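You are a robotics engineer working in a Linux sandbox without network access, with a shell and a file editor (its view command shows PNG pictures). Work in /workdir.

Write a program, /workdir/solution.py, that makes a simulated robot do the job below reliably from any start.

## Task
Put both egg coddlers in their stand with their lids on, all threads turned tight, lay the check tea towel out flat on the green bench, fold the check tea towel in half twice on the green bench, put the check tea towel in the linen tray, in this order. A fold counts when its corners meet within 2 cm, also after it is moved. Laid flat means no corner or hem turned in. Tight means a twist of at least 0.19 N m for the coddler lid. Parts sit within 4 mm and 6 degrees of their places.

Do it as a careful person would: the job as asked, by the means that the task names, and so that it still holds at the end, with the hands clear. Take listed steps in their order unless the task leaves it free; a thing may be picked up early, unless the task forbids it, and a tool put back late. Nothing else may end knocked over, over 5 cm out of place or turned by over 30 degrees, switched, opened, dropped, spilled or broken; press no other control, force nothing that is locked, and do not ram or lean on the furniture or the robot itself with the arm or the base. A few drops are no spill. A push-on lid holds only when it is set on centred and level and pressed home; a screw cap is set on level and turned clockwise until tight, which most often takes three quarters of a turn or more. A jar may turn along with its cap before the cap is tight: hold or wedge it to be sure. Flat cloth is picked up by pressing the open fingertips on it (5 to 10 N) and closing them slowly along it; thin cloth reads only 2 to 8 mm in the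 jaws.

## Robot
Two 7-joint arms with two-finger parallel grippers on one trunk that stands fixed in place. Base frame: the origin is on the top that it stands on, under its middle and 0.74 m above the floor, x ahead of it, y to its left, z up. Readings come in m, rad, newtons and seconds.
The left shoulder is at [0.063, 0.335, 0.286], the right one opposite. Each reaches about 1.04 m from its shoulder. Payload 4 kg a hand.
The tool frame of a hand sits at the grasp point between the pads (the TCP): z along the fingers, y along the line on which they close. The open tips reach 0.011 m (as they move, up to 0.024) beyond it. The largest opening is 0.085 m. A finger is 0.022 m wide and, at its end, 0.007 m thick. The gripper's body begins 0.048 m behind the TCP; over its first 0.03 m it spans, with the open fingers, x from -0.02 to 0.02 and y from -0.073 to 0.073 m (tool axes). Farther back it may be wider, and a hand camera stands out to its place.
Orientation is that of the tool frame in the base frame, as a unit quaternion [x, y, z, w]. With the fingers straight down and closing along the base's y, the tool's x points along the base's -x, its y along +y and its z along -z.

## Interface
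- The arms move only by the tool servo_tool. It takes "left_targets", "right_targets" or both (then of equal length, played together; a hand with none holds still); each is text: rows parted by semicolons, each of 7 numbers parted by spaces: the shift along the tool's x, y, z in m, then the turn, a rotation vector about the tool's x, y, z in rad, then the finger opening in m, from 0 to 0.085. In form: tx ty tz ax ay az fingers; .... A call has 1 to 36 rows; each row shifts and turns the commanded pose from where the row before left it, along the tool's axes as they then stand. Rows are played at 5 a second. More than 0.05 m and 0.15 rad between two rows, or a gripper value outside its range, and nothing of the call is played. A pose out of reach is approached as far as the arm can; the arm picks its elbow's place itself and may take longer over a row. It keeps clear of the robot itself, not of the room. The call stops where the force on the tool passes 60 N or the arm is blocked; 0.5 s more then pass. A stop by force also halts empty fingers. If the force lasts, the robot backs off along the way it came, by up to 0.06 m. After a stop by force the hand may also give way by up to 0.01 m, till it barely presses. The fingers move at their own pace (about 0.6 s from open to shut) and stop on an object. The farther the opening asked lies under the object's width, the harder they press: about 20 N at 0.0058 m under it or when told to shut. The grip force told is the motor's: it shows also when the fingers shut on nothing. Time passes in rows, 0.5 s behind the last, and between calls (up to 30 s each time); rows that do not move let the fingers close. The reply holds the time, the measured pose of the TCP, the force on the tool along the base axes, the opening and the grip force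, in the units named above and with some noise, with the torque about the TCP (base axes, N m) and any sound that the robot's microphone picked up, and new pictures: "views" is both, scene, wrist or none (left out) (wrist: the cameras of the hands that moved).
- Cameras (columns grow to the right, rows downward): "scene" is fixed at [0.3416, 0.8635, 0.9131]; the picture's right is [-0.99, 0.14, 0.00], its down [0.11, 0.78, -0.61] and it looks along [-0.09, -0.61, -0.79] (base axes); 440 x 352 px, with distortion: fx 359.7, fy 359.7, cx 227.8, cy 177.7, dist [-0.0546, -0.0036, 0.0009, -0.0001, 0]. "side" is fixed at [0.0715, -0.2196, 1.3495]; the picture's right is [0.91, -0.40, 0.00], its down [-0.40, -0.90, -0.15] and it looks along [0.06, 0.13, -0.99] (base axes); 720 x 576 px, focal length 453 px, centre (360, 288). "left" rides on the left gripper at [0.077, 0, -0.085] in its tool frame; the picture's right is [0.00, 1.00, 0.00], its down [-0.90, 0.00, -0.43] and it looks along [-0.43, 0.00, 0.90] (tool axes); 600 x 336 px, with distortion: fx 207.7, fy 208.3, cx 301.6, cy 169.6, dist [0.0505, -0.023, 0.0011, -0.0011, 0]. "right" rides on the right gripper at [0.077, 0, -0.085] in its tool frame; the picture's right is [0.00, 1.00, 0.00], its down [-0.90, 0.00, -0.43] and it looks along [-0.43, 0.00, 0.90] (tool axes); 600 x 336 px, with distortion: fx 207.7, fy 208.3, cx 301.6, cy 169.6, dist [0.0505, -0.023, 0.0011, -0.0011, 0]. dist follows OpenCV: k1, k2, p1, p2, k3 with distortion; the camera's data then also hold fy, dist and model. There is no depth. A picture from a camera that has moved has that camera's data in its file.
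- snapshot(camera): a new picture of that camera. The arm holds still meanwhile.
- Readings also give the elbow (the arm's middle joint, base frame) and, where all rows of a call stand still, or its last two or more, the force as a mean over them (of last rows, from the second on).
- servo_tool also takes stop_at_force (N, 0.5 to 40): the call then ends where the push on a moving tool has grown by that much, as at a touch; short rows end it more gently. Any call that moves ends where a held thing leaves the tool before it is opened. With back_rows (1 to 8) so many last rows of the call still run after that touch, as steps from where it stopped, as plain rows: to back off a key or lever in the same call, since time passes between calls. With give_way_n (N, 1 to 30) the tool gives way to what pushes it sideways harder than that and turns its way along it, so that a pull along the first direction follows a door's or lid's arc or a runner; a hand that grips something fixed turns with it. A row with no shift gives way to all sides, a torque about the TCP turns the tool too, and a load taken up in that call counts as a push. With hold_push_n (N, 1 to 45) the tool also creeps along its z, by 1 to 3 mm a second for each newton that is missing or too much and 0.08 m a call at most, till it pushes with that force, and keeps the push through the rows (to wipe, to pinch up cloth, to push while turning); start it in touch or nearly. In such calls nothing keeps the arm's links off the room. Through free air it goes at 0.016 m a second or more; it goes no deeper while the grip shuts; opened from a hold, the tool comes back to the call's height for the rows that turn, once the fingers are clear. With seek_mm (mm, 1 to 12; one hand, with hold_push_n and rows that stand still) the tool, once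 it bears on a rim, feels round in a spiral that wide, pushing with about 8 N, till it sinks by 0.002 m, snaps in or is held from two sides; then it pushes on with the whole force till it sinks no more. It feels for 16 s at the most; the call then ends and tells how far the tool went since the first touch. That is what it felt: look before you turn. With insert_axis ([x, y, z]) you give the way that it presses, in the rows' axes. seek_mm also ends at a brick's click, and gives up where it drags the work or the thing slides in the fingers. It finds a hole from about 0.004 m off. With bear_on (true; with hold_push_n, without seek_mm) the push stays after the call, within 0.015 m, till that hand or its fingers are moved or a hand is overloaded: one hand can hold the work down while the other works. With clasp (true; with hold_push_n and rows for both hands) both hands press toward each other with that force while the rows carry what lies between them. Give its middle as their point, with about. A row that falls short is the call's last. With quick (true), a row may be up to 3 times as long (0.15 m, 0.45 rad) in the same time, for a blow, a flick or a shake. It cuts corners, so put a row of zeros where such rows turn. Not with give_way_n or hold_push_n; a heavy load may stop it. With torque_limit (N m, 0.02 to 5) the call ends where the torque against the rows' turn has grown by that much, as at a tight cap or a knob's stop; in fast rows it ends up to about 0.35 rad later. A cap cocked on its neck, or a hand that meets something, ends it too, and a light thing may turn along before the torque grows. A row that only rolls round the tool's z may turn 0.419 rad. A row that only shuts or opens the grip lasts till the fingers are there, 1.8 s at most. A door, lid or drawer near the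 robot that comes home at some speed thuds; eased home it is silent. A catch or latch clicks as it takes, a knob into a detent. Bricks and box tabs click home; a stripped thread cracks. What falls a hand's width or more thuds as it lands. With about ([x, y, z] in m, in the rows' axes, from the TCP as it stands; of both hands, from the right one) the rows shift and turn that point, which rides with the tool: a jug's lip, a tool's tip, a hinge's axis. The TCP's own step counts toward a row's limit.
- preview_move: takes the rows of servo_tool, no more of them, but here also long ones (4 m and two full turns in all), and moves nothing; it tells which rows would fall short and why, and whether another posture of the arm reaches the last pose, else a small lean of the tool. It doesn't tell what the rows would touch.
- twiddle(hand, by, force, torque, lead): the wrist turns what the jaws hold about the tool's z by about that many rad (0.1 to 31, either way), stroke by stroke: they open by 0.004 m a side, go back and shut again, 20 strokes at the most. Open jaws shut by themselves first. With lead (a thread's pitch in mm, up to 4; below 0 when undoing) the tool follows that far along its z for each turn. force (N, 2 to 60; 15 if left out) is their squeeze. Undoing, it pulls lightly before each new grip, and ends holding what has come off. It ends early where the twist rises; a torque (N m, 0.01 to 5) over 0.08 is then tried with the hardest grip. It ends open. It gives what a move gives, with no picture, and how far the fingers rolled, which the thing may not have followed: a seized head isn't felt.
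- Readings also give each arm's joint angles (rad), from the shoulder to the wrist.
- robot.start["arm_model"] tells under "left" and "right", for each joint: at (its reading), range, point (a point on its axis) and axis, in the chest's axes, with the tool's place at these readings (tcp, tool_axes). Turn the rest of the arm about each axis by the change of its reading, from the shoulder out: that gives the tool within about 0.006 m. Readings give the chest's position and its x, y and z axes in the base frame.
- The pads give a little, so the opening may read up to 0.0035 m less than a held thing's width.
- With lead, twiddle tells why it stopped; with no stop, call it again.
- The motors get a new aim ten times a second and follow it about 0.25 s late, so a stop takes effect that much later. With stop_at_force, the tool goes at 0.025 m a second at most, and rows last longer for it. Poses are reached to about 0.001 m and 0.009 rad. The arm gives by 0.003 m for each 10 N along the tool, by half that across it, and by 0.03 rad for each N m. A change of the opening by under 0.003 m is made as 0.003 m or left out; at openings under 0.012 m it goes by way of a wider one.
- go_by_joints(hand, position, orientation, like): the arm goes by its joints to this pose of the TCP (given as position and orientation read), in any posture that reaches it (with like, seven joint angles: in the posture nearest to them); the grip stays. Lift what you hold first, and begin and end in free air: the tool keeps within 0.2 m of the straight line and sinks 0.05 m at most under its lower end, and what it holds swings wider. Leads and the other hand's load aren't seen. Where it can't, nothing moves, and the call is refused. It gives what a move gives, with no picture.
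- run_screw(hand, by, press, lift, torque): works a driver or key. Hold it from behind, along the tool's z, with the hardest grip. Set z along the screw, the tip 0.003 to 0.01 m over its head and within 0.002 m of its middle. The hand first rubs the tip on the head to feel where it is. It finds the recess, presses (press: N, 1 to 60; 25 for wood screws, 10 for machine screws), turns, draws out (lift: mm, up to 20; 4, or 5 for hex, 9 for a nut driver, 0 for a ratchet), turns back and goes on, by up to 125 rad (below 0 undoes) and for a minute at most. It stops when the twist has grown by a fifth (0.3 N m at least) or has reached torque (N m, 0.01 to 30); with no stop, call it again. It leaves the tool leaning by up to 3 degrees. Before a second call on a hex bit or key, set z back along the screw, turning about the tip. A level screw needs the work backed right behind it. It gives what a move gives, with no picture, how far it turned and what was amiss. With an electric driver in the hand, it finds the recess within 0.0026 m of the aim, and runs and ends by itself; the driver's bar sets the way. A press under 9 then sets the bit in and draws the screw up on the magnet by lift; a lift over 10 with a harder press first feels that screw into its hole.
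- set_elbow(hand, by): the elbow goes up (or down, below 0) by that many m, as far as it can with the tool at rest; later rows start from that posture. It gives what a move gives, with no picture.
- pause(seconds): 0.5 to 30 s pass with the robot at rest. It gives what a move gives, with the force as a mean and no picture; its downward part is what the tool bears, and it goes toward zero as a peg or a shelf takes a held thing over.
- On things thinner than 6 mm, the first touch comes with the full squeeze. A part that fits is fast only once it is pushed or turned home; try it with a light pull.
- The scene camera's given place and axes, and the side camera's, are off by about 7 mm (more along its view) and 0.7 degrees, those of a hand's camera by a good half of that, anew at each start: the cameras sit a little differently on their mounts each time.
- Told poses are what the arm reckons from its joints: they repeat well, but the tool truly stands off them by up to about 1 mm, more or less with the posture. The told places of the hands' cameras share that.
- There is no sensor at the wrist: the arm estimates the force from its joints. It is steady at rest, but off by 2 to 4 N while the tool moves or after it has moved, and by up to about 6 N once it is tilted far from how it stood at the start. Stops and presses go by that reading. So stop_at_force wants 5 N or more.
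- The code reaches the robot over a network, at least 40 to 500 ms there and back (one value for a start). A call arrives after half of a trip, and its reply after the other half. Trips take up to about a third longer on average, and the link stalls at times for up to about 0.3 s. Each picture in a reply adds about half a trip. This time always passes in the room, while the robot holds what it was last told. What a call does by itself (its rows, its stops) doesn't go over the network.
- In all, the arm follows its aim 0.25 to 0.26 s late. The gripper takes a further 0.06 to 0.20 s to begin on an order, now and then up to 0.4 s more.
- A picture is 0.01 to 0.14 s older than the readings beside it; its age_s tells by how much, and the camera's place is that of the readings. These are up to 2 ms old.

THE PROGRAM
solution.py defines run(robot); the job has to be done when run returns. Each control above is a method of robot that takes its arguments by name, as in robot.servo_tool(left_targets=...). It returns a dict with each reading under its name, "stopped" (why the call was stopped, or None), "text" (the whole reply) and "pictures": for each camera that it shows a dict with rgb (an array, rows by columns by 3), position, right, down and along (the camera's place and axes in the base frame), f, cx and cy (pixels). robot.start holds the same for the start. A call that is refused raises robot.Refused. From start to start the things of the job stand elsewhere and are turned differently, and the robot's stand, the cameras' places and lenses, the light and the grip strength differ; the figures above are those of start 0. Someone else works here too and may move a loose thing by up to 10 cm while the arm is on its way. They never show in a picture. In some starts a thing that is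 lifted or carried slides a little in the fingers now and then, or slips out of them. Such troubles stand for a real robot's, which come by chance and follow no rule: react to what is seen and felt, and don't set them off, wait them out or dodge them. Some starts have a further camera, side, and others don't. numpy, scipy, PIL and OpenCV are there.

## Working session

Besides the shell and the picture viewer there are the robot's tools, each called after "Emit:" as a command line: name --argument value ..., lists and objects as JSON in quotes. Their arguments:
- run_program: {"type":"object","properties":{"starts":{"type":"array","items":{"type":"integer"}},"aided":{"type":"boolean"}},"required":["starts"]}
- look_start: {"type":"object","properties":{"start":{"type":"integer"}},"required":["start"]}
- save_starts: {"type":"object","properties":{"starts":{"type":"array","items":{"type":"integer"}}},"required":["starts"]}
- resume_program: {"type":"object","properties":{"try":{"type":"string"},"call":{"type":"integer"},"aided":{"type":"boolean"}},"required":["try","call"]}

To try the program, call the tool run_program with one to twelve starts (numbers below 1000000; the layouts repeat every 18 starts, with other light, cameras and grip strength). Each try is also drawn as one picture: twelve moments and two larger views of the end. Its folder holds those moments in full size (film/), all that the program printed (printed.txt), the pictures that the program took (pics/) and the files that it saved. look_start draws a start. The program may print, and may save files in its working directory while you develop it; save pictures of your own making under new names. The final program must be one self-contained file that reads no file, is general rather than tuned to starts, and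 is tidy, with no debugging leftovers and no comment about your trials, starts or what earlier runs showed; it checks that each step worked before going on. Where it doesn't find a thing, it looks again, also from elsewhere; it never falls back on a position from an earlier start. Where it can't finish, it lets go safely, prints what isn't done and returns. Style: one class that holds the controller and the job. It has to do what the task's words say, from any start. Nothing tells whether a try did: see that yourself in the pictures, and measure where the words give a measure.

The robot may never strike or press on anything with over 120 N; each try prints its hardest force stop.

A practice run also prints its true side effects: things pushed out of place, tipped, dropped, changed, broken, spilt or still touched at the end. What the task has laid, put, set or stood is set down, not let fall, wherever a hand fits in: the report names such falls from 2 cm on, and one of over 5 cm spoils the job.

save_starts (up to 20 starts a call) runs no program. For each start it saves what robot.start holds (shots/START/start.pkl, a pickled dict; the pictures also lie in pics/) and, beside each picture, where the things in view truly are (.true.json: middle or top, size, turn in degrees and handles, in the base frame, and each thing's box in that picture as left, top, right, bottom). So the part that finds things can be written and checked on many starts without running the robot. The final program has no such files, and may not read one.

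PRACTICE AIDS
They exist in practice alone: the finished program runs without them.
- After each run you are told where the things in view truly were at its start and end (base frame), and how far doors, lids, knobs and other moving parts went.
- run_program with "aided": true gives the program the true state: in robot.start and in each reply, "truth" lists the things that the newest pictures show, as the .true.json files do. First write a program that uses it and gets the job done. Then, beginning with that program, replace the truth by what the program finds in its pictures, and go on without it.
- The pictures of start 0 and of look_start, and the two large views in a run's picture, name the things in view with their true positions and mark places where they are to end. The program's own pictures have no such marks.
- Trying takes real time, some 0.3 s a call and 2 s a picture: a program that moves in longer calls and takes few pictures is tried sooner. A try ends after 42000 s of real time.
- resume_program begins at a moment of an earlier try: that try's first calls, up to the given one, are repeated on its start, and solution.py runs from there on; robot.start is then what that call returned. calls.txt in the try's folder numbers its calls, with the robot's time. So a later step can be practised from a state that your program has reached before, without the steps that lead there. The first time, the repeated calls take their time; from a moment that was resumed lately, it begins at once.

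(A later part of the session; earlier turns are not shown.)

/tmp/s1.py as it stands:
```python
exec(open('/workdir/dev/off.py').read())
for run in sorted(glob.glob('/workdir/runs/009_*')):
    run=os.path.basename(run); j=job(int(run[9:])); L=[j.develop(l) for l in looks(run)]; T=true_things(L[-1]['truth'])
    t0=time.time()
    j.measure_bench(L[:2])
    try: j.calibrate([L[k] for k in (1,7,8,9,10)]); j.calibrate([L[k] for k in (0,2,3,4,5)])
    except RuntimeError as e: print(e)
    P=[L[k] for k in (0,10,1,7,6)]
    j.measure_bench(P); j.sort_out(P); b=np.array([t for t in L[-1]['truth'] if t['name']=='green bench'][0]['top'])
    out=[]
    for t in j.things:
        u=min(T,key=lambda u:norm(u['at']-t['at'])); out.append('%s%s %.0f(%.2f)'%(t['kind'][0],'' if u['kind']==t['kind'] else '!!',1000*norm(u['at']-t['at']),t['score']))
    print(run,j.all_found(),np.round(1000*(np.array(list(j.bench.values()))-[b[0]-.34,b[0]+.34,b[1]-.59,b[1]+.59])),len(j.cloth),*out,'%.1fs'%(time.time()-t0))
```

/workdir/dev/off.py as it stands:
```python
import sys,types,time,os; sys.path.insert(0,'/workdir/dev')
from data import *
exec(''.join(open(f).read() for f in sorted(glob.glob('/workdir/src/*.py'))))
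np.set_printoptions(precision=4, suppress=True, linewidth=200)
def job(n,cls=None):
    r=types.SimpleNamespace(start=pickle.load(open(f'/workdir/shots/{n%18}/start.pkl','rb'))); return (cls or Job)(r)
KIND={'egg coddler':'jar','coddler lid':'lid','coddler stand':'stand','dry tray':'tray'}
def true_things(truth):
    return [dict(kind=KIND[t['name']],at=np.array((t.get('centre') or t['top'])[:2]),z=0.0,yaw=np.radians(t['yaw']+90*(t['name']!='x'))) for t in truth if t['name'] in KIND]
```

Emit:
run_program --starts '[288,290,292,293,294,296,297,298,301,302,303,304]' --aided true

```text
start 288: the program ran to its end; ended at 723 s after 245 calls; force stops 0; side effects: none; picture: runs/041_start288/film.png
truly, at the start (base frame, m): coddler stand middle [0.172, 0.228, 0.01], turned -160.0 degrees; egg coddler middle [0.439, 0.31, 0.029], turned 176.0 degrees; egg coddler middle [0.455, 0.396, 0.029], turned 30.0 degrees; coddler lid middle [0.254, 0.41, 0.018], turned -158.0 degrees; coddler lid middle [0.309, 0.297, 0.018], turned 40.0 degrees; check tea towel middle [0.302, -0.044, 0.018], its own corners [[0.331, 0.069, 0.003], [0.247, 0.047, 0.001], [0.262, 0.001, 0.034], [0.377, -0.112, 0.001]], 24% lying open; green bench top [0.235, -0.05, 0.0], turned 90.0 degrees; dry tray top [0.339, -0.406, 0.006], turned 116.0 degrees
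truly, at the end (base frame, m): coddler stand middle [0.172, 0.228, 0.01], turned -160.0 degrees; egg coddler middle [0.448, 0.312, 0.029], turned 166.0 degrees; egg coddler middle [0.455, 0.396, 0.029], turned 30.0 degrees; coddler lid middle [0.254, 0.41, 0.018], turned -158.0 degrees; coddler lid middle [0.309, 0.297, 0.018], turned 40.0 degrees; check tea towel middle [0.498, -0.002, -0.01], its own corners [[0.593, -0.214, -0.076], [0.369, -0.203, 0.001], [0.355, 0.214, 0.001], [0.59, 0.209, -0.078]], 76% lying open; green bench top [0.235, -0.05, 0.0], turned 90.0 degrees; dry tray top [0.342, -0.413, 0.006], turned 113.0 degrees; linen tray middle [0.342, -0.413, 0.015], turned 113.0 degrees

start 290: the program ran to its end; ended at 731 s after 245 calls; force stops 0; side effects: none; picture: runs/041_start290/film.png
truly, at the start (base frame, m): coddler stand middle [0.307, 0.481, 0.01], turned -20.0 degrees; egg coddler middle [0.391, 0.266, 0.029], turned -140.0 degrees; egg coddler middle [0.18, 0.189, 0.029], turned 110.0 degrees; coddler lid middle [0.157, 0.433, 0.018], turned 180.0 degrees; coddler lid middle [0.469, 0.365, 0.018], turned -25.0 degrees; check tea towel middle [0.323, 0.003, 0.02], its own corners [[0.321, 0.119, 0.005], [0.256, 0.06, 0.001], [0.232, -0.005, 0.001], [0.424, -0.074, 0.001]], 23% lying open; green bench top [0.185, 0.0, 0.0], turned 90.0 degrees; dry tray top [0.289, -0.333, 0.006], turned 91.0 degrees; linen tray middle [0.289, -0.333, 0.015], turned 91.0 degrees
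truly, at the end (base frame, m): coddler stand middle [0.307, 0.481, 0.01], turned -20.0 degrees; egg coddler middle [0.391, 0.266, 0.029], turned -140.0 degrees; egg coddler middle [0.179, 0.196, 0.029], turned 100.0 degrees; coddler lid middle [0.157, 0.433, 0.018], turned 180.0 degrees; coddler lid middle [0.469, 0.365, 0.018], turned -25.0 degrees; check tea towel middle [0.446, -0.073, -0.01], its own corners [[0.299, -0.289, 0.001], [0.533, -0.286, -0.076], [0.54, 0.142, -0.075], [0.3, 0.138, 0.007]], 77% lying open; green bench top [0.185, 0.0, 0.0], turned 90.0 degrees; dry tray top [0.377, -0.454, 0.006], turned 90.0 degrees; linen tray middle [0.377, -0.454, 0.015], turned 90.0 degrees

start 292: the program ran to its end; ended at 766 s after 265 calls; force stops 0; side effects: none; picture: runs/041_start292/film.png
truly, at the start (base frame, m): coddler stand middle [0.195, 0.207, 0.01], turned -172.0 degrees; egg coddler middle [0.18, 0.351, 0.029], turned 177.0 degrees; egg coddler middle [0.37, 0.184, 0.029], turned -168.0 degrees; coddler lid middle [0.342, 0.434, 0.018], turned -128.0 degrees; coddler lid middle [0.432, 0.357, 0.018], turned -94.0 degrees; check tea towel middle [0.278, -0.114, 0.018], its own corners [[0.336, -0.007, 0.002], [0.25, 0.0, 0.001], [0.272, -0.075, 0.041], [0.369, -0.23, 0.001]], 26% lying open; green bench top [0.185, -0.05, 0.0], turned 90.0 degrees; dry tray top [0.335, -0.413, 0.006], turned 78.0 degrees
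truly, at the end (base frame, m): coddler stand middle [0.196, 0.211, 0.01], turned -172.0 degrees; egg coddler middle [0.18, 0.351, 0.029], turned 177.0 degrees; egg coddler middle [0.378, 0.183, 0.029], turned 179.0 degrees; coddler lid middle [0.342, 0.434, 0.018], turned -128.0 degrees; coddler lid middle [0.432, 0.357, 0.018], turned -94.0 degrees; check tea towel middle [0.35, -0.051, 0.0], its own corners [[0.555, -0.207, -0.019], [0.537, 0.102, -0.03], [0.191, 0.105, 0.006], [0.191, -0.207, 0.005]], 88% lying open; green bench top [0.185, -0.05, 0.0], turned 90.0 degrees; dry tray top [0.378, -0.489, 0.006], turned 90.0 degrees; linen tray middle [0.378, -0.489, 0.015], turned 90.0 degrees

start 293: the program ran to its end; ended at 727 s after 267 calls; force stops 0; side effects: none; picture: runs/041_start293/film.png
truly, at the start (base frame, m): coddler stand middle [0.173, 0.091, 0.01], turned -104.0 degrees; egg coddler middle [0.389, 0.238, 0.029], turned 61.0 degrees; egg coddler middle [0.228, 0.263, 0.029], turned 68.0 degrees; coddler lid middle [0.454, 0.36, 0.018], turned 57.0 degrees; coddler lid middle [0.311, 0.5, 0.018], turned -93.0 degrees; check tea towel middle [0.309, -0.007, 0.02], its own corners [[0.371, 0.093, 0.003], [0.292, 0.107, 0.001], [0.278, 0.037, 0.049], [0.388, -0.133, 0.001]], 26% lying open; green bench top [0.235, 0.0, 0.0], turned 90.0 degrees; dry tray top [0.399, -0.305, 0.006], turned 78.0 degrees; linen tray middle [0.399, -0.305, 0.015], turned 78.0 degrees
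truly, at the end (base frame, m): coddler stand middle [0.173, 0.091, 0.01], turned -104.0 degrees; egg coddler middle [0.389, 0.238, 0.029], turned 61.0 degrees; egg coddler middle [0.228, 0.263, 0.029], turned 68.0 degrees; coddler lid middle [0.454, 0.36, 0.018], turned 57.0 degrees; coddler lid middle [0.311, 0.5, 0.018], turned -93.0 degrees; check tea towel middle [0.34, -0.134, 0.002], its own corners [[0.156, -0.256, 0.016], [0.157, 0.01, 0.001], [0.548, 0.026, 0.001], [0.553, -0.289, 0.001]], 88% lying open; green bench top [0.235, 0.0, 0.0], turned 90.0 degrees; dry tray top [0.433, -0.519, 0.006], turned 90.0 degrees; linen tray middle [0.433, -0.519, 0.015], turned 90.0 degrees

start 294: the program ran to its end; ended at 724 s after 222 calls; force stops 0; side effects: none; picture: runs/041_start294/film.png
truly, at the start (base frame, m): coddler stand middle [0.388, 0.156, 0.01], turned -58.0 degrees; egg coddler middle [0.222, 0.311, 0.029], turned -88.0 degrees; egg coddler middle [0.329, 0.336, 0.029], turned 21.0 degrees; coddler lid middle [0.442, 0.28, 0.018], turned -55.0 degrees; coddler lid middle [0.448, 0.433, 0.018], turned -32.0 degrees; check tea towel middle [0.382, -0.102, 0.018], its own corners [[0.45, -0.004, 0.01], [0.367, 0.015, 0.001], [0.339, -0.024, 0.001], [0.396, -0.266, 0.001]], 27% lying open; green bench top [0.235, -0.05, 0.0], turned 90.0 degrees; dry tray top [0.391, -0.386, 0.006], turned 62.0 degrees; linen tray middle [0.391, -0.386, 0.015], turned 62.0 degrees
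truly, at the end (base frame, m): coddler stand middle [0.388, 0.156, 0.01], turned -58.0 degrees; egg coddler middle [0.222, 0.311, 0.029], turned -88.0 degrees; egg coddler middle [0.329, 0.336, 0.029], turned 21.0 degrees; coddler lid middle [0.442, 0.28, 0.018], turned -55.0 degrees; coddler lid middle [0.448, 0.433, 0.018], turned -32.0 degrees; check tea towel middle [0.365, -0.128, 0.001], its own corners [[0.204, 0.086, 0.005], [0.519, 0.089, 0.001], [0.518, -0.345, 0.001], [0.281, -0.28, 0.002]], 98% lying open; green bench top [0.235, -0.05, 0.0], turned 90.0 degrees; dry tray top [0.427, -0.524, 0.006], turned 90.0 degrees; linen tray middle [0.427, -0.524, 0.015], turned 90.0 degrees

start 296: the program ran to its end; ended at 771 s after 261 calls; force stops 0; side effects: none; picture: runs/041_start296/film.png
truly, at the start (base frame, m): coddler stand middle [0.251, 0.275, 0.01], turned -127.0 degrees; egg coddler middle [0.326, 0.482, 0.029], turned 47.0 degrees; egg coddler middle [0.178, 0.399, 0.029], turned -104.0 degrees; coddler lid middle [0.496, 0.233, 0.018], turned -57.0 degrees; coddler lid middle [0.399, 0.378, 0.018], turned 52.0 degrees; check tea towel middle [0.371, 0.056, 0.017], its own corners [[0.386, 0.178, 0.003], [0.307, 0.142, 0.001], [0.237, 0.003, 0.003], [0.506, -0.045, 0.001]], 31% lying open; green bench top [0.235, 0.05, 0.0], turned 90.0 degrees; dry tray top [0.313, -0.266, 0.006], turned 75.0 degrees; linen tray middle [0.313, -0.266, 0.015], turned 75.0 degrees
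truly, at the end (base frame, m): coddler stand middle [0.251, 0.275, 0.01], turned -127.0 degrees; egg coddler middle [0.326, 0.482, 0.029], turned 47.0 degrees; egg coddler middle [0.178, 0.399, 0.029], turned -104.0 degrees; coddler lid middle [0.496, 0.242, 0.018], turned -64.0 degrees; coddler lid middle [0.399, 0.378, 0.018], turned 52.0 degrees; check tea towel middle [0.339, 0.004, 0.002], its own corners [[0.547, 0.16, 0.001], [0.548, -0.153, 0.001], [0.175, -0.153, 0.003], [0.166, 0.154, 0.002]], 85% lying open; green bench top [0.235, 0.05, 0.0], turned 90.0 degrees; dry tray top [0.421, -0.419, 0.006], turned 89.0 degrees; linen tray middle [0.421, -0.419, 0.015], turned 89.0 degrees

start 297: the program ran to its end; ended at 757 s after 273 calls; force stops 0; side effects: none; picture: runs/041_start297/film.png
truly, at the start (base frame, m): coddler stand middle [0.445, 0.294, 0.01], turned -162.0 degrees; egg coddler middle [0.21, 0.293, 0.029], turned 111.0 degrees; egg coddler middle [0.315, 0.312, 0.029], turned -66.0 degrees; coddler lid middle [0.388, 0.481, 0.018], turned -75.0 degrees; coddler lid middle [0.205, 0.513, 0.018], turned -36.0 degrees; check tea towel middle [0.325, 0.011, 0.02], its own corners [[0.392, 0.099, 0.005], [0.311, 0.126, 0.001], [0.293, 0.044, 0.052], [0.392, -0.085, 0.001]], 25% lying open; green bench top [0.235, 0.0, 0.0], turned 90.0 degrees; dry tray top [0.378, -0.295, 0.006], turned 89.0 degrees; linen tray middle [0.378, -0.295, 0.015], turned 89.0 degrees
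truly, at the end (base frame, m): coddler stand middle [0.445, 0.294, 0.01], turned -162.0 degrees; egg coddler middle [0.21, 0.293, 0.029], turned 111.0 degrees; egg coddler middle [0.315, 0.312, 0.029], turned -66.0 degrees; coddler lid middle [0.388, 0.481, 0.018], turned -75.0 degrees; coddler lid middle [0.205, 0.513, 0.018], turned -36.0 degrees; check tea towel middle [0.311, -0.006, 0.002], its own corners [[0.152, -0.211, 0.001], [0.46, -0.224, 0.001], [0.468, 0.159, 0.004], [0.174, 0.181, 0.022]], 90% lying open; green bench top [0.235, 0.0, 0.0], turned 90.0 degrees; dry tray top [0.423, -0.397, 0.006], turned 90.0 degrees; linen tray middle [0.423, -0.397, 0.015], turned 90.0 degrees

start 298: the program ran to its end; ended at 729 s after 255 calls; force stops 0; side effects: none; picture: runs/041_start298/film.png
truly, at the start (base frame, m): coddler stand middle [0.149, 0.109, 0.01], turned -48.0 degrees; egg coddler middle [0.376, 0.311, 0.029], turned 159.0 degrees; egg coddler middle [0.23, 0.337, 0.029], turned -177.0 degrees; coddler lid middle [0.349, 0.192, 0.018], turned -161.0 degrees; coddler lid middle [0.398, 0.428, 0.018], turned 79.0 degrees; check tea towel middle [0.309, -0.013, 0.017], its own corners [[0.391, 0.074, 0.005], [0.307, 0.096, 0.001], [0.277, 0.044, 0.022], [0.369, -0.128, 0.001]], 27% lying open; green bench top [0.235, -0.05, 0.0], turned 90.0 degrees; dry tray top [0.301, -0.405, 0.006], turned 110.0 degrees; linen tray middle [0.301, -0.405, 0.015], turned 110.0 degrees
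truly, at the end (base frame, m): coddler stand middle [0.149, 0.109, 0.01], turned -48.0 degrees; egg coddler middle [0.376, 0.311, 0.029], turned 159.0 degrees; egg coddler middle [0.23, 0.337, 0.029], turned -177.0 degrees; coddler lid middle [0.349, 0.192, 0.018], turned -161.0 degrees; coddler lid middle [0.398, 0.428, 0.018], turned 79.0 degrees; check tea towel middle [0.375, -0.03, 0.004], its own corners [[0.525, -0.244, 0.001], [0.243, -0.207, 0.022], [0.236, 0.175, 0.004], [0.52, 0.187, 0.002]], 86% lying open; green bench top [0.235, -0.05, 0.0], turned 90.0 degrees; dry tray top [0.425, -0.458, 0.006], turned 91.0 degrees; linen tray middle [0.425, -0.458, 0.015], turned 91.0 degrees

start 301: the program ran to its end; ended at 728 s after 242 calls; force stops 0; side effects: none; picture: runs/041_start301/film.png
truly, at the start (base frame, m): coddler stand middle [0.338, 0.19, 0.01], turned 159.0 degrees; egg coddler middle [0.204, 0.492, 0.029], turned 26.0 degrees; egg coddler middle [0.203, 0.406, 0.029], turned 88.0 degrees; coddler lid middle [0.386, 0.402, 0.018], turned -138.0 degrees; coddler lid middle [0.176, 0.218, 0.018], turned -93.0 degrees; check tea towel middle [0.339, -0.028, 0.019], its own corners [[0.393, 0.067, 0.006], [0.308, 0.068, 0.001], [0.338, -0.05, 0.066], [0.446, -0.109, 0.004]], 25% lying open; green bench top [0.235, 0.0, 0.0], turned 90.0 degrees; dry tray top [0.347, -0.326, 0.006], turned 75.0 degrees; linen tray middle [0.347, -0.326, 0.015], turned 75.0 degrees
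truly, at the end (base frame, m): coddler stand middle [0.337, 0.192, 0.01], turned 159.0 degrees; egg coddler middle [0.204, 0.492, 0.029], turned 26.0 degrees; egg coddler middle [0.203, 0.406, 0.029], turned 88.0 degrees; coddler lid middle [0.386, 0.402, 0.018], turned -138.0 degrees; coddler lid middle [0.176, 0.218, 0.018], turned -93.0 degrees; check tea towel middle [0.403, -0.133, 0.002], its own corners [[0.562, 0.085, 0.001], [0.246, 0.084, 0.006], [0.244, -0.347, 0.01], [0.554, -0.347, 0.015]], 98% lying open; green bench top [0.235, 0.0, 0.0], turned 90.0 degrees; dry tray top [0.429, -0.494, 0.006], turned 90.0 degrees; linen tray middle [0.429, -0.494, 0.015], turned 90.0 degrees

start 302: the program ran to its end; ended at 722 s after 242 calls; force stops 0; side effects: none; picture: runs/041_start302/film.png
truly, at the start (base frame, m): coddler stand middle [0.335, 0.437, 0.01], turned 76.0 degrees; egg coddler middle [0.257, 0.552, 0.029], turned 33.0 degrees; egg coddler middle [-0.009, 0.559, 0.029], turned -120.0 degrees; coddler lid middle [0.352, 0.695, 0.018], turned 175.0 degrees; coddler lid middle [0.083, 0.68, 0.018], turned 138.0 degrees; check tea towel middle [0.232, 0.213, 0.021], its own corners [[0.304, 0.303, 0.003], [0.213, 0.316, 0.001], [0.193, 0.248, 0.053], [0.327, 0.124, 0.002]], 25% lying open; green bench top [0.135, 0.2, 0.0], turned 90.0 degrees; dry tray top [0.244, -0.099, 0.006], turned 83.0 degrees; linen tray middle [0.244, -0.099, 0.015], turned 83.0 degrees
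truly, at the end (base frame, m): coddler stand middle [0.335, 0.437, 0.01], turned 76.0 degrees; egg coddler middle [0.257, 0.552, 0.029], turned 33.0 degrees; egg coddler middle [-0.009, 0.559, 0.029], turned -120.0 degrees; coddler lid middle [0.352, 0.695, 0.018], turned 175.0 degrees; coddler lid middle [0.083, 0.68, 0.018], turned 138.0 degrees; check tea towel middle [0.284, 0.027, 0.003], its own corners [[0.435, -0.127, 0.005], [0.21, -0.184, 0.024], [0.2, 0.233, 0.005], [0.422, 0.246, 0.001]], 79% lying open; green bench top [0.135, 0.2, 0.0], turned 90.0 degrees; dry tray top [0.332, -0.319, 0.006], turned 89.0 degrees; linen tray middle [0.332, -0.319, 0.015], turned 89.0 degrees

start 303: the program ran to its end; ended at 762 s after 277 calls; force stops 0; side effects: none; picture: runs/041_start303/film.png
truly, at the start (base frame, m): coddler stand middle [0.201, 0.205, 0.01], turned -16.0 degrees; egg coddler middle [0.208, 0.376, 0.029], turned -99.0 degrees; egg coddler middle [0.284, 0.479, 0.029], turned -91.0 degrees; coddler lid middle [0.332, 0.342, 0.018], turned -147.0 degrees; coddler lid middle [0.381, 0.459, 0.018], turned 8.0 degrees; check tea towel middle [0.324, -0.034, 0.02], its own corners [[0.315, 0.077, 0.012], [0.246, 0.032, 0.001], [0.254, -0.006, 0.001], [0.437, -0.108, 0.001]], 23% lying open; green bench top [0.235, 0.0, 0.0], turned 90.0 degrees; dry tray top [0.287, -0.413, 0.006], turned 97.0 degrees
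truly, at the end (base frame, m): coddler stand middle [0.201, 0.205, 0.01], turned -16.0 degrees; egg coddler middle [0.208, 0.376, 0.029], turned -99.0 degrees; egg coddler middle [0.284, 0.479, 0.029], turned -91.0 degrees; coddler lid middle [0.332, 0.342, 0.018], turned -147.0 degrees; coddler lid middle [0.381, 0.459, 0.018], turned 8.0 degrees; check tea towel middle [0.394, -0.036, 0.002], its own corners [[0.546, 0.181, 0.001], [0.294, 0.177, 0.004], [0.278, -0.218, 0.04], [0.535, -0.255, 0.001]], 87% lying open; green bench top [0.235, 0.0, 0.0], turned 90.0 degrees; dry tray top [0.287, -0.413, 0.006], turned 97.0 degrees; linen tray middle [0.287, -0.413, 0.015], turned 97.0 degrees

start 304: the program ran to its end; ended at 725 s after 252 calls; force stops 0; side effects: none; picture: runs/041_start304/film.png
truly, at the start (base frame, m): coddler stand middle [0.036, 0.636, 0.01], turned 49.0 degrees; egg coddler middle [0.408, 0.57, 0.029], turned 75.0 degrees; egg coddler middle [0.185, 0.419, 0.029], turned -87.0 degrees; coddler lid middle [0.262, 0.625, 0.018], turned -167.0 degrees; coddler lid middle [0.358, 0.682, 0.018], turned 110.0 degrees; check tea towel middle [0.259, 0.111, 0.019], its own corners [[0.323, 0.209, 0.006], [0.238, 0.219, 0.001], [0.253, 0.127, 0.056], [0.334, -0.029, 0.001]], 27% lying open; green bench top [0.135, 0.2, 0.0], turned 90.0 degrees; dry tray top [0.294, -0.182, 0.006], turned 97.0 degrees; linen tray middle [0.294, -0.182, 0.015], turned 97.0 degrees
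truly, at the end (base frame, m): coddler stand middle [0.036, 0.636, 0.01], turned 49.0 degrees; egg coddler middle [0.408, 0.57, 0.029], turned 75.0 degrees; egg coddler middle [0.185, 0.419, 0.029], turned -87.0 degrees; coddler lid middle [0.262, 0.625, 0.018], turned -167.0 degrees; coddler lid middle [0.358, 0.682, 0.018], turned 110.0 degrees; check tea towel middle [0.243, -0.004, 0.002], its own corners [[0.074, -0.154, 0.001], [0.385, -0.16, 0.001], [0.408, 0.193, 0.007], [0.1, 0.207, 0.01]], 90% lying open; green bench top [0.135, 0.2, 0.0], turned 90.0 degrees; dry tray top [0.323, -0.313, 0.006], turned 90.0 degrees; linen tray middle [0.323, -0.313, 0.015], turned 90.0 degrees
```

```bash
cd /workdir; wc -l src/*.py; cat dev/y4.py
```

```text
   167 src/00_head.py
   274 src/10_motion.py
   331 src/20_camera.py
   276 src/30_coddlers.py
   110 src/40_seeing.py
   288 src/45_cloth.py
   414 src/50_towel.py
    22 src/90_run.py
  1882 total
class Experiment(Towel):
    force=None; skip=False; tests=0
    def towel_step(s):
        if s.now['time_s']>720: return False
        return Job.towel_step(s)
    def fold_once(s):
        kind=('F-trap','F','IN')[(s.tests+s.seed)%3]; s.tests+=1; log('  FLAT; TEST',kind)
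        s.folds=None; s.force='in' if kind=='IN' else 'flipped'; s.smoothed=True; s.pulls=2
        s.spread(); s.force=None; s.skip=kind=='F-trap'
    def options(s):
        o=Job.options(s)
        return [x for x in o if x[0][0]==s.force and x[0][2]<.33] if s.force else o
    def smooth(s):
        if s.skip: s.skip=False; return False
        return Job.smooth(s)
    def draw_out(s,places,closings,way):
        line=places[0]-places[1]; mid=places.mean(0); inward=np.mean(closings,0)
        s.rev=way==s.draw_in and leftward(unit(line))@inward<-0.5 and s.kind=='in'
        return Job.draw_out(s,places,closings,way)
    kind=None; rev=False
    def shake_out(s): s.kind=None; Towel.shake_out(s)
    def note(s,tag,hand='left'):
        if 'ACT hem' in tag: s.kind=tag.split()[-1]
        Towel.note(s,tag,hand)
    def lay(s,st):
        if s.kind=='in':
            log('   reverse'); e=st[-1]; mk=lambda dx,z:np.r_[e[0]+dx,e[1],z,e[3:]]
            st=np.vstack([st[:-3],mk(.03,.05),mk(0,.05),mk(0,.035),mk(.012,.018),mk(.045,.005),mk(.046,.004),mk(.005,.004)])
        Towel.lay(s,st)
    def main(s):
        s.seed=int(1000*s.true('dry tray')[0]['top'][0])
        s.know(); s.get_ready(); s.do_towel(); log('END',s.now['time_s'],s.state())
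```

```bash
cd /workdir; python3 dev/s1.py 041
```

```text
288 .24>shake .32>37c0@-6 .52>F36c2@164! .52>F36c2@162 .83>brush .88>F42c1@169 .83>AWAY42c2@173 .78>drag 1.0>F30c2@90 .8>31c1@-92 .8>brush .85>AWAY42c2@-177! .86>AWAY41c2@-177 .76>drag .99>F31c2@91 .8>brush .87>36c1@87 .9>brush .87>AWAY42c2@-172
290 .23>shake .51>F18c1@152 .51>27c2@-91 .82>brush .84>38c1@85 .71>AWAY42c2@-177 .77>drag .99>F30c2@-91 .91>brush .93>39c1@93 .82>brush .96>AWAY41c2@177 .78>drag 1.0>30c2@-89 .92>brush .94>40c1@-90 .82>AWAY42c2@-179
292 .26>shake .56>F37c2@-171 .71>F37c2@179 .8>brush .76>30c2@91 .87>brush .87>34c1@90 .92>brush .91>AWAY42c2@-175 .78>drag 1.0>31c2@-90 .86>brush .85>36c2@88 .9>brush .94>AWAY41c2@-165! .95>brush .94>AWAY42c2@-165 .77>drag 1.0>F31c2@-90
293 .26>shake! .28>shake .54>F25c1@-119! .54>F25c1@-122 .74>F39c2@93 .83>brush .84>drag .84>brush .82>F39c2@-179 .88>brush .96>AWAY42c2@178 .78>drag .99>F31c2@-90 .94>39c2@-92 .87>brush .88>F39c2@-170 .81>brush .82>27c2@-85
294 .27>shake .52>F19c1@120 .51>38c1@-99 .75>brush .99>F30c2@-93 .92>brush .91>AWAY40c2@95 .76>39c2@1 .75>F39c2@-178 .82>brush .92>30c2@-88 .93>brush .89>F38c2@90 .87>brush
296 .31>shake .58>AWAY40c2@-175 .8>drag 1.0>F30c2@89 .93>brush .93>40c2@-93! .91>brush .93>39c2@86 .83>brush .86>F39c2@-168 .92>brush .93>drag .92>brush .91>F35c1@-176 .82>brush .87>F41c1@169 .9>brush .91>AWAY42c2@-179 .79>drag .99>31c2@-89
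297 .25>shake .57>21c1@-111 .7>38c2@-90 .88>brush .88>drag .89>brush .89>AWAY41c2@-174 .83>drag 1.0>brush 1.0>AWAY42c2@-179 .83>drag 1.0>brush .99>drag 1.0>F30c2@89 .93>39c2@-92 .83>brush .89>AWAY42c2@173 .8>drag 1.0>F31c2@-90 .92>brush .94>39c2@84 .82>brush
298 .27>shake .42>F29c1@-175 .79>brush .8>F34c1@-176 .83>brush .92>drag .91>brush .91>AWAY40c2@179 .74>drag .93>brush .94>F39c2@-179 .85>brush .98>AWAY42c2@-179 .8>drag .99>brush 1.0>F30c2@-89 .84>brush .84>34c1@-89! .82>brush .91>36c1@-85
301 .25>shake .52>F25c1@-115 .78>brush .85>40c1@86 .81>AWAY41c2@-178 .79>drag 1.0>31c2@-90 .92>brush .93>39c1@-92 .92>brush .98>AWAY42c2@179 .8>drag .98>F30c2@-89 .94>AWAY39c2@89 .73>drag .93>brush
302 .25>shake .35>F34c1@-164 .66>F29c1@-119 .78>brush .84>34c1@-89 .82>brush .86>AWAY41c2@-173! .88>brush .86>AWAY41c2@-176 .73>drag .99>brush .99>F31c2@89 .75>brush .8>32c1@-90 .86>brush .92>F39c2@-175 .76>F39c2@-178
303 .23>shake! .23>shake .55>F25c1@-115 .74>brush .85>41c1@79 .81>AWAY42c2@-179 .78>drag 1.0>31c2@88 .82>brush .86>35c1@90 .83>AWAY42c2@174 .71>drag .93>brush .89>AWAY42c2@179 .72>drag .92>brush .87>F42c2@179 .89>brush .99>drag 1.0>F30c2@-90 .85>34c1@-89 .8>F39c2@-176
304 .27>shake .55>F26c1@118 .62>30c1@-94! .62>30c1@-94! .61>29c1@-94 .79>brush .85>AWAY40c2@-179 .76>drag 1.0>F31c2@-89 .76>30c1@-86! .77>brush .8>32c1@-89! .77>brush .8>32c1@-88 .74>F35c2@-178 .83>brush .78>27c2@-92! .77>brush
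```

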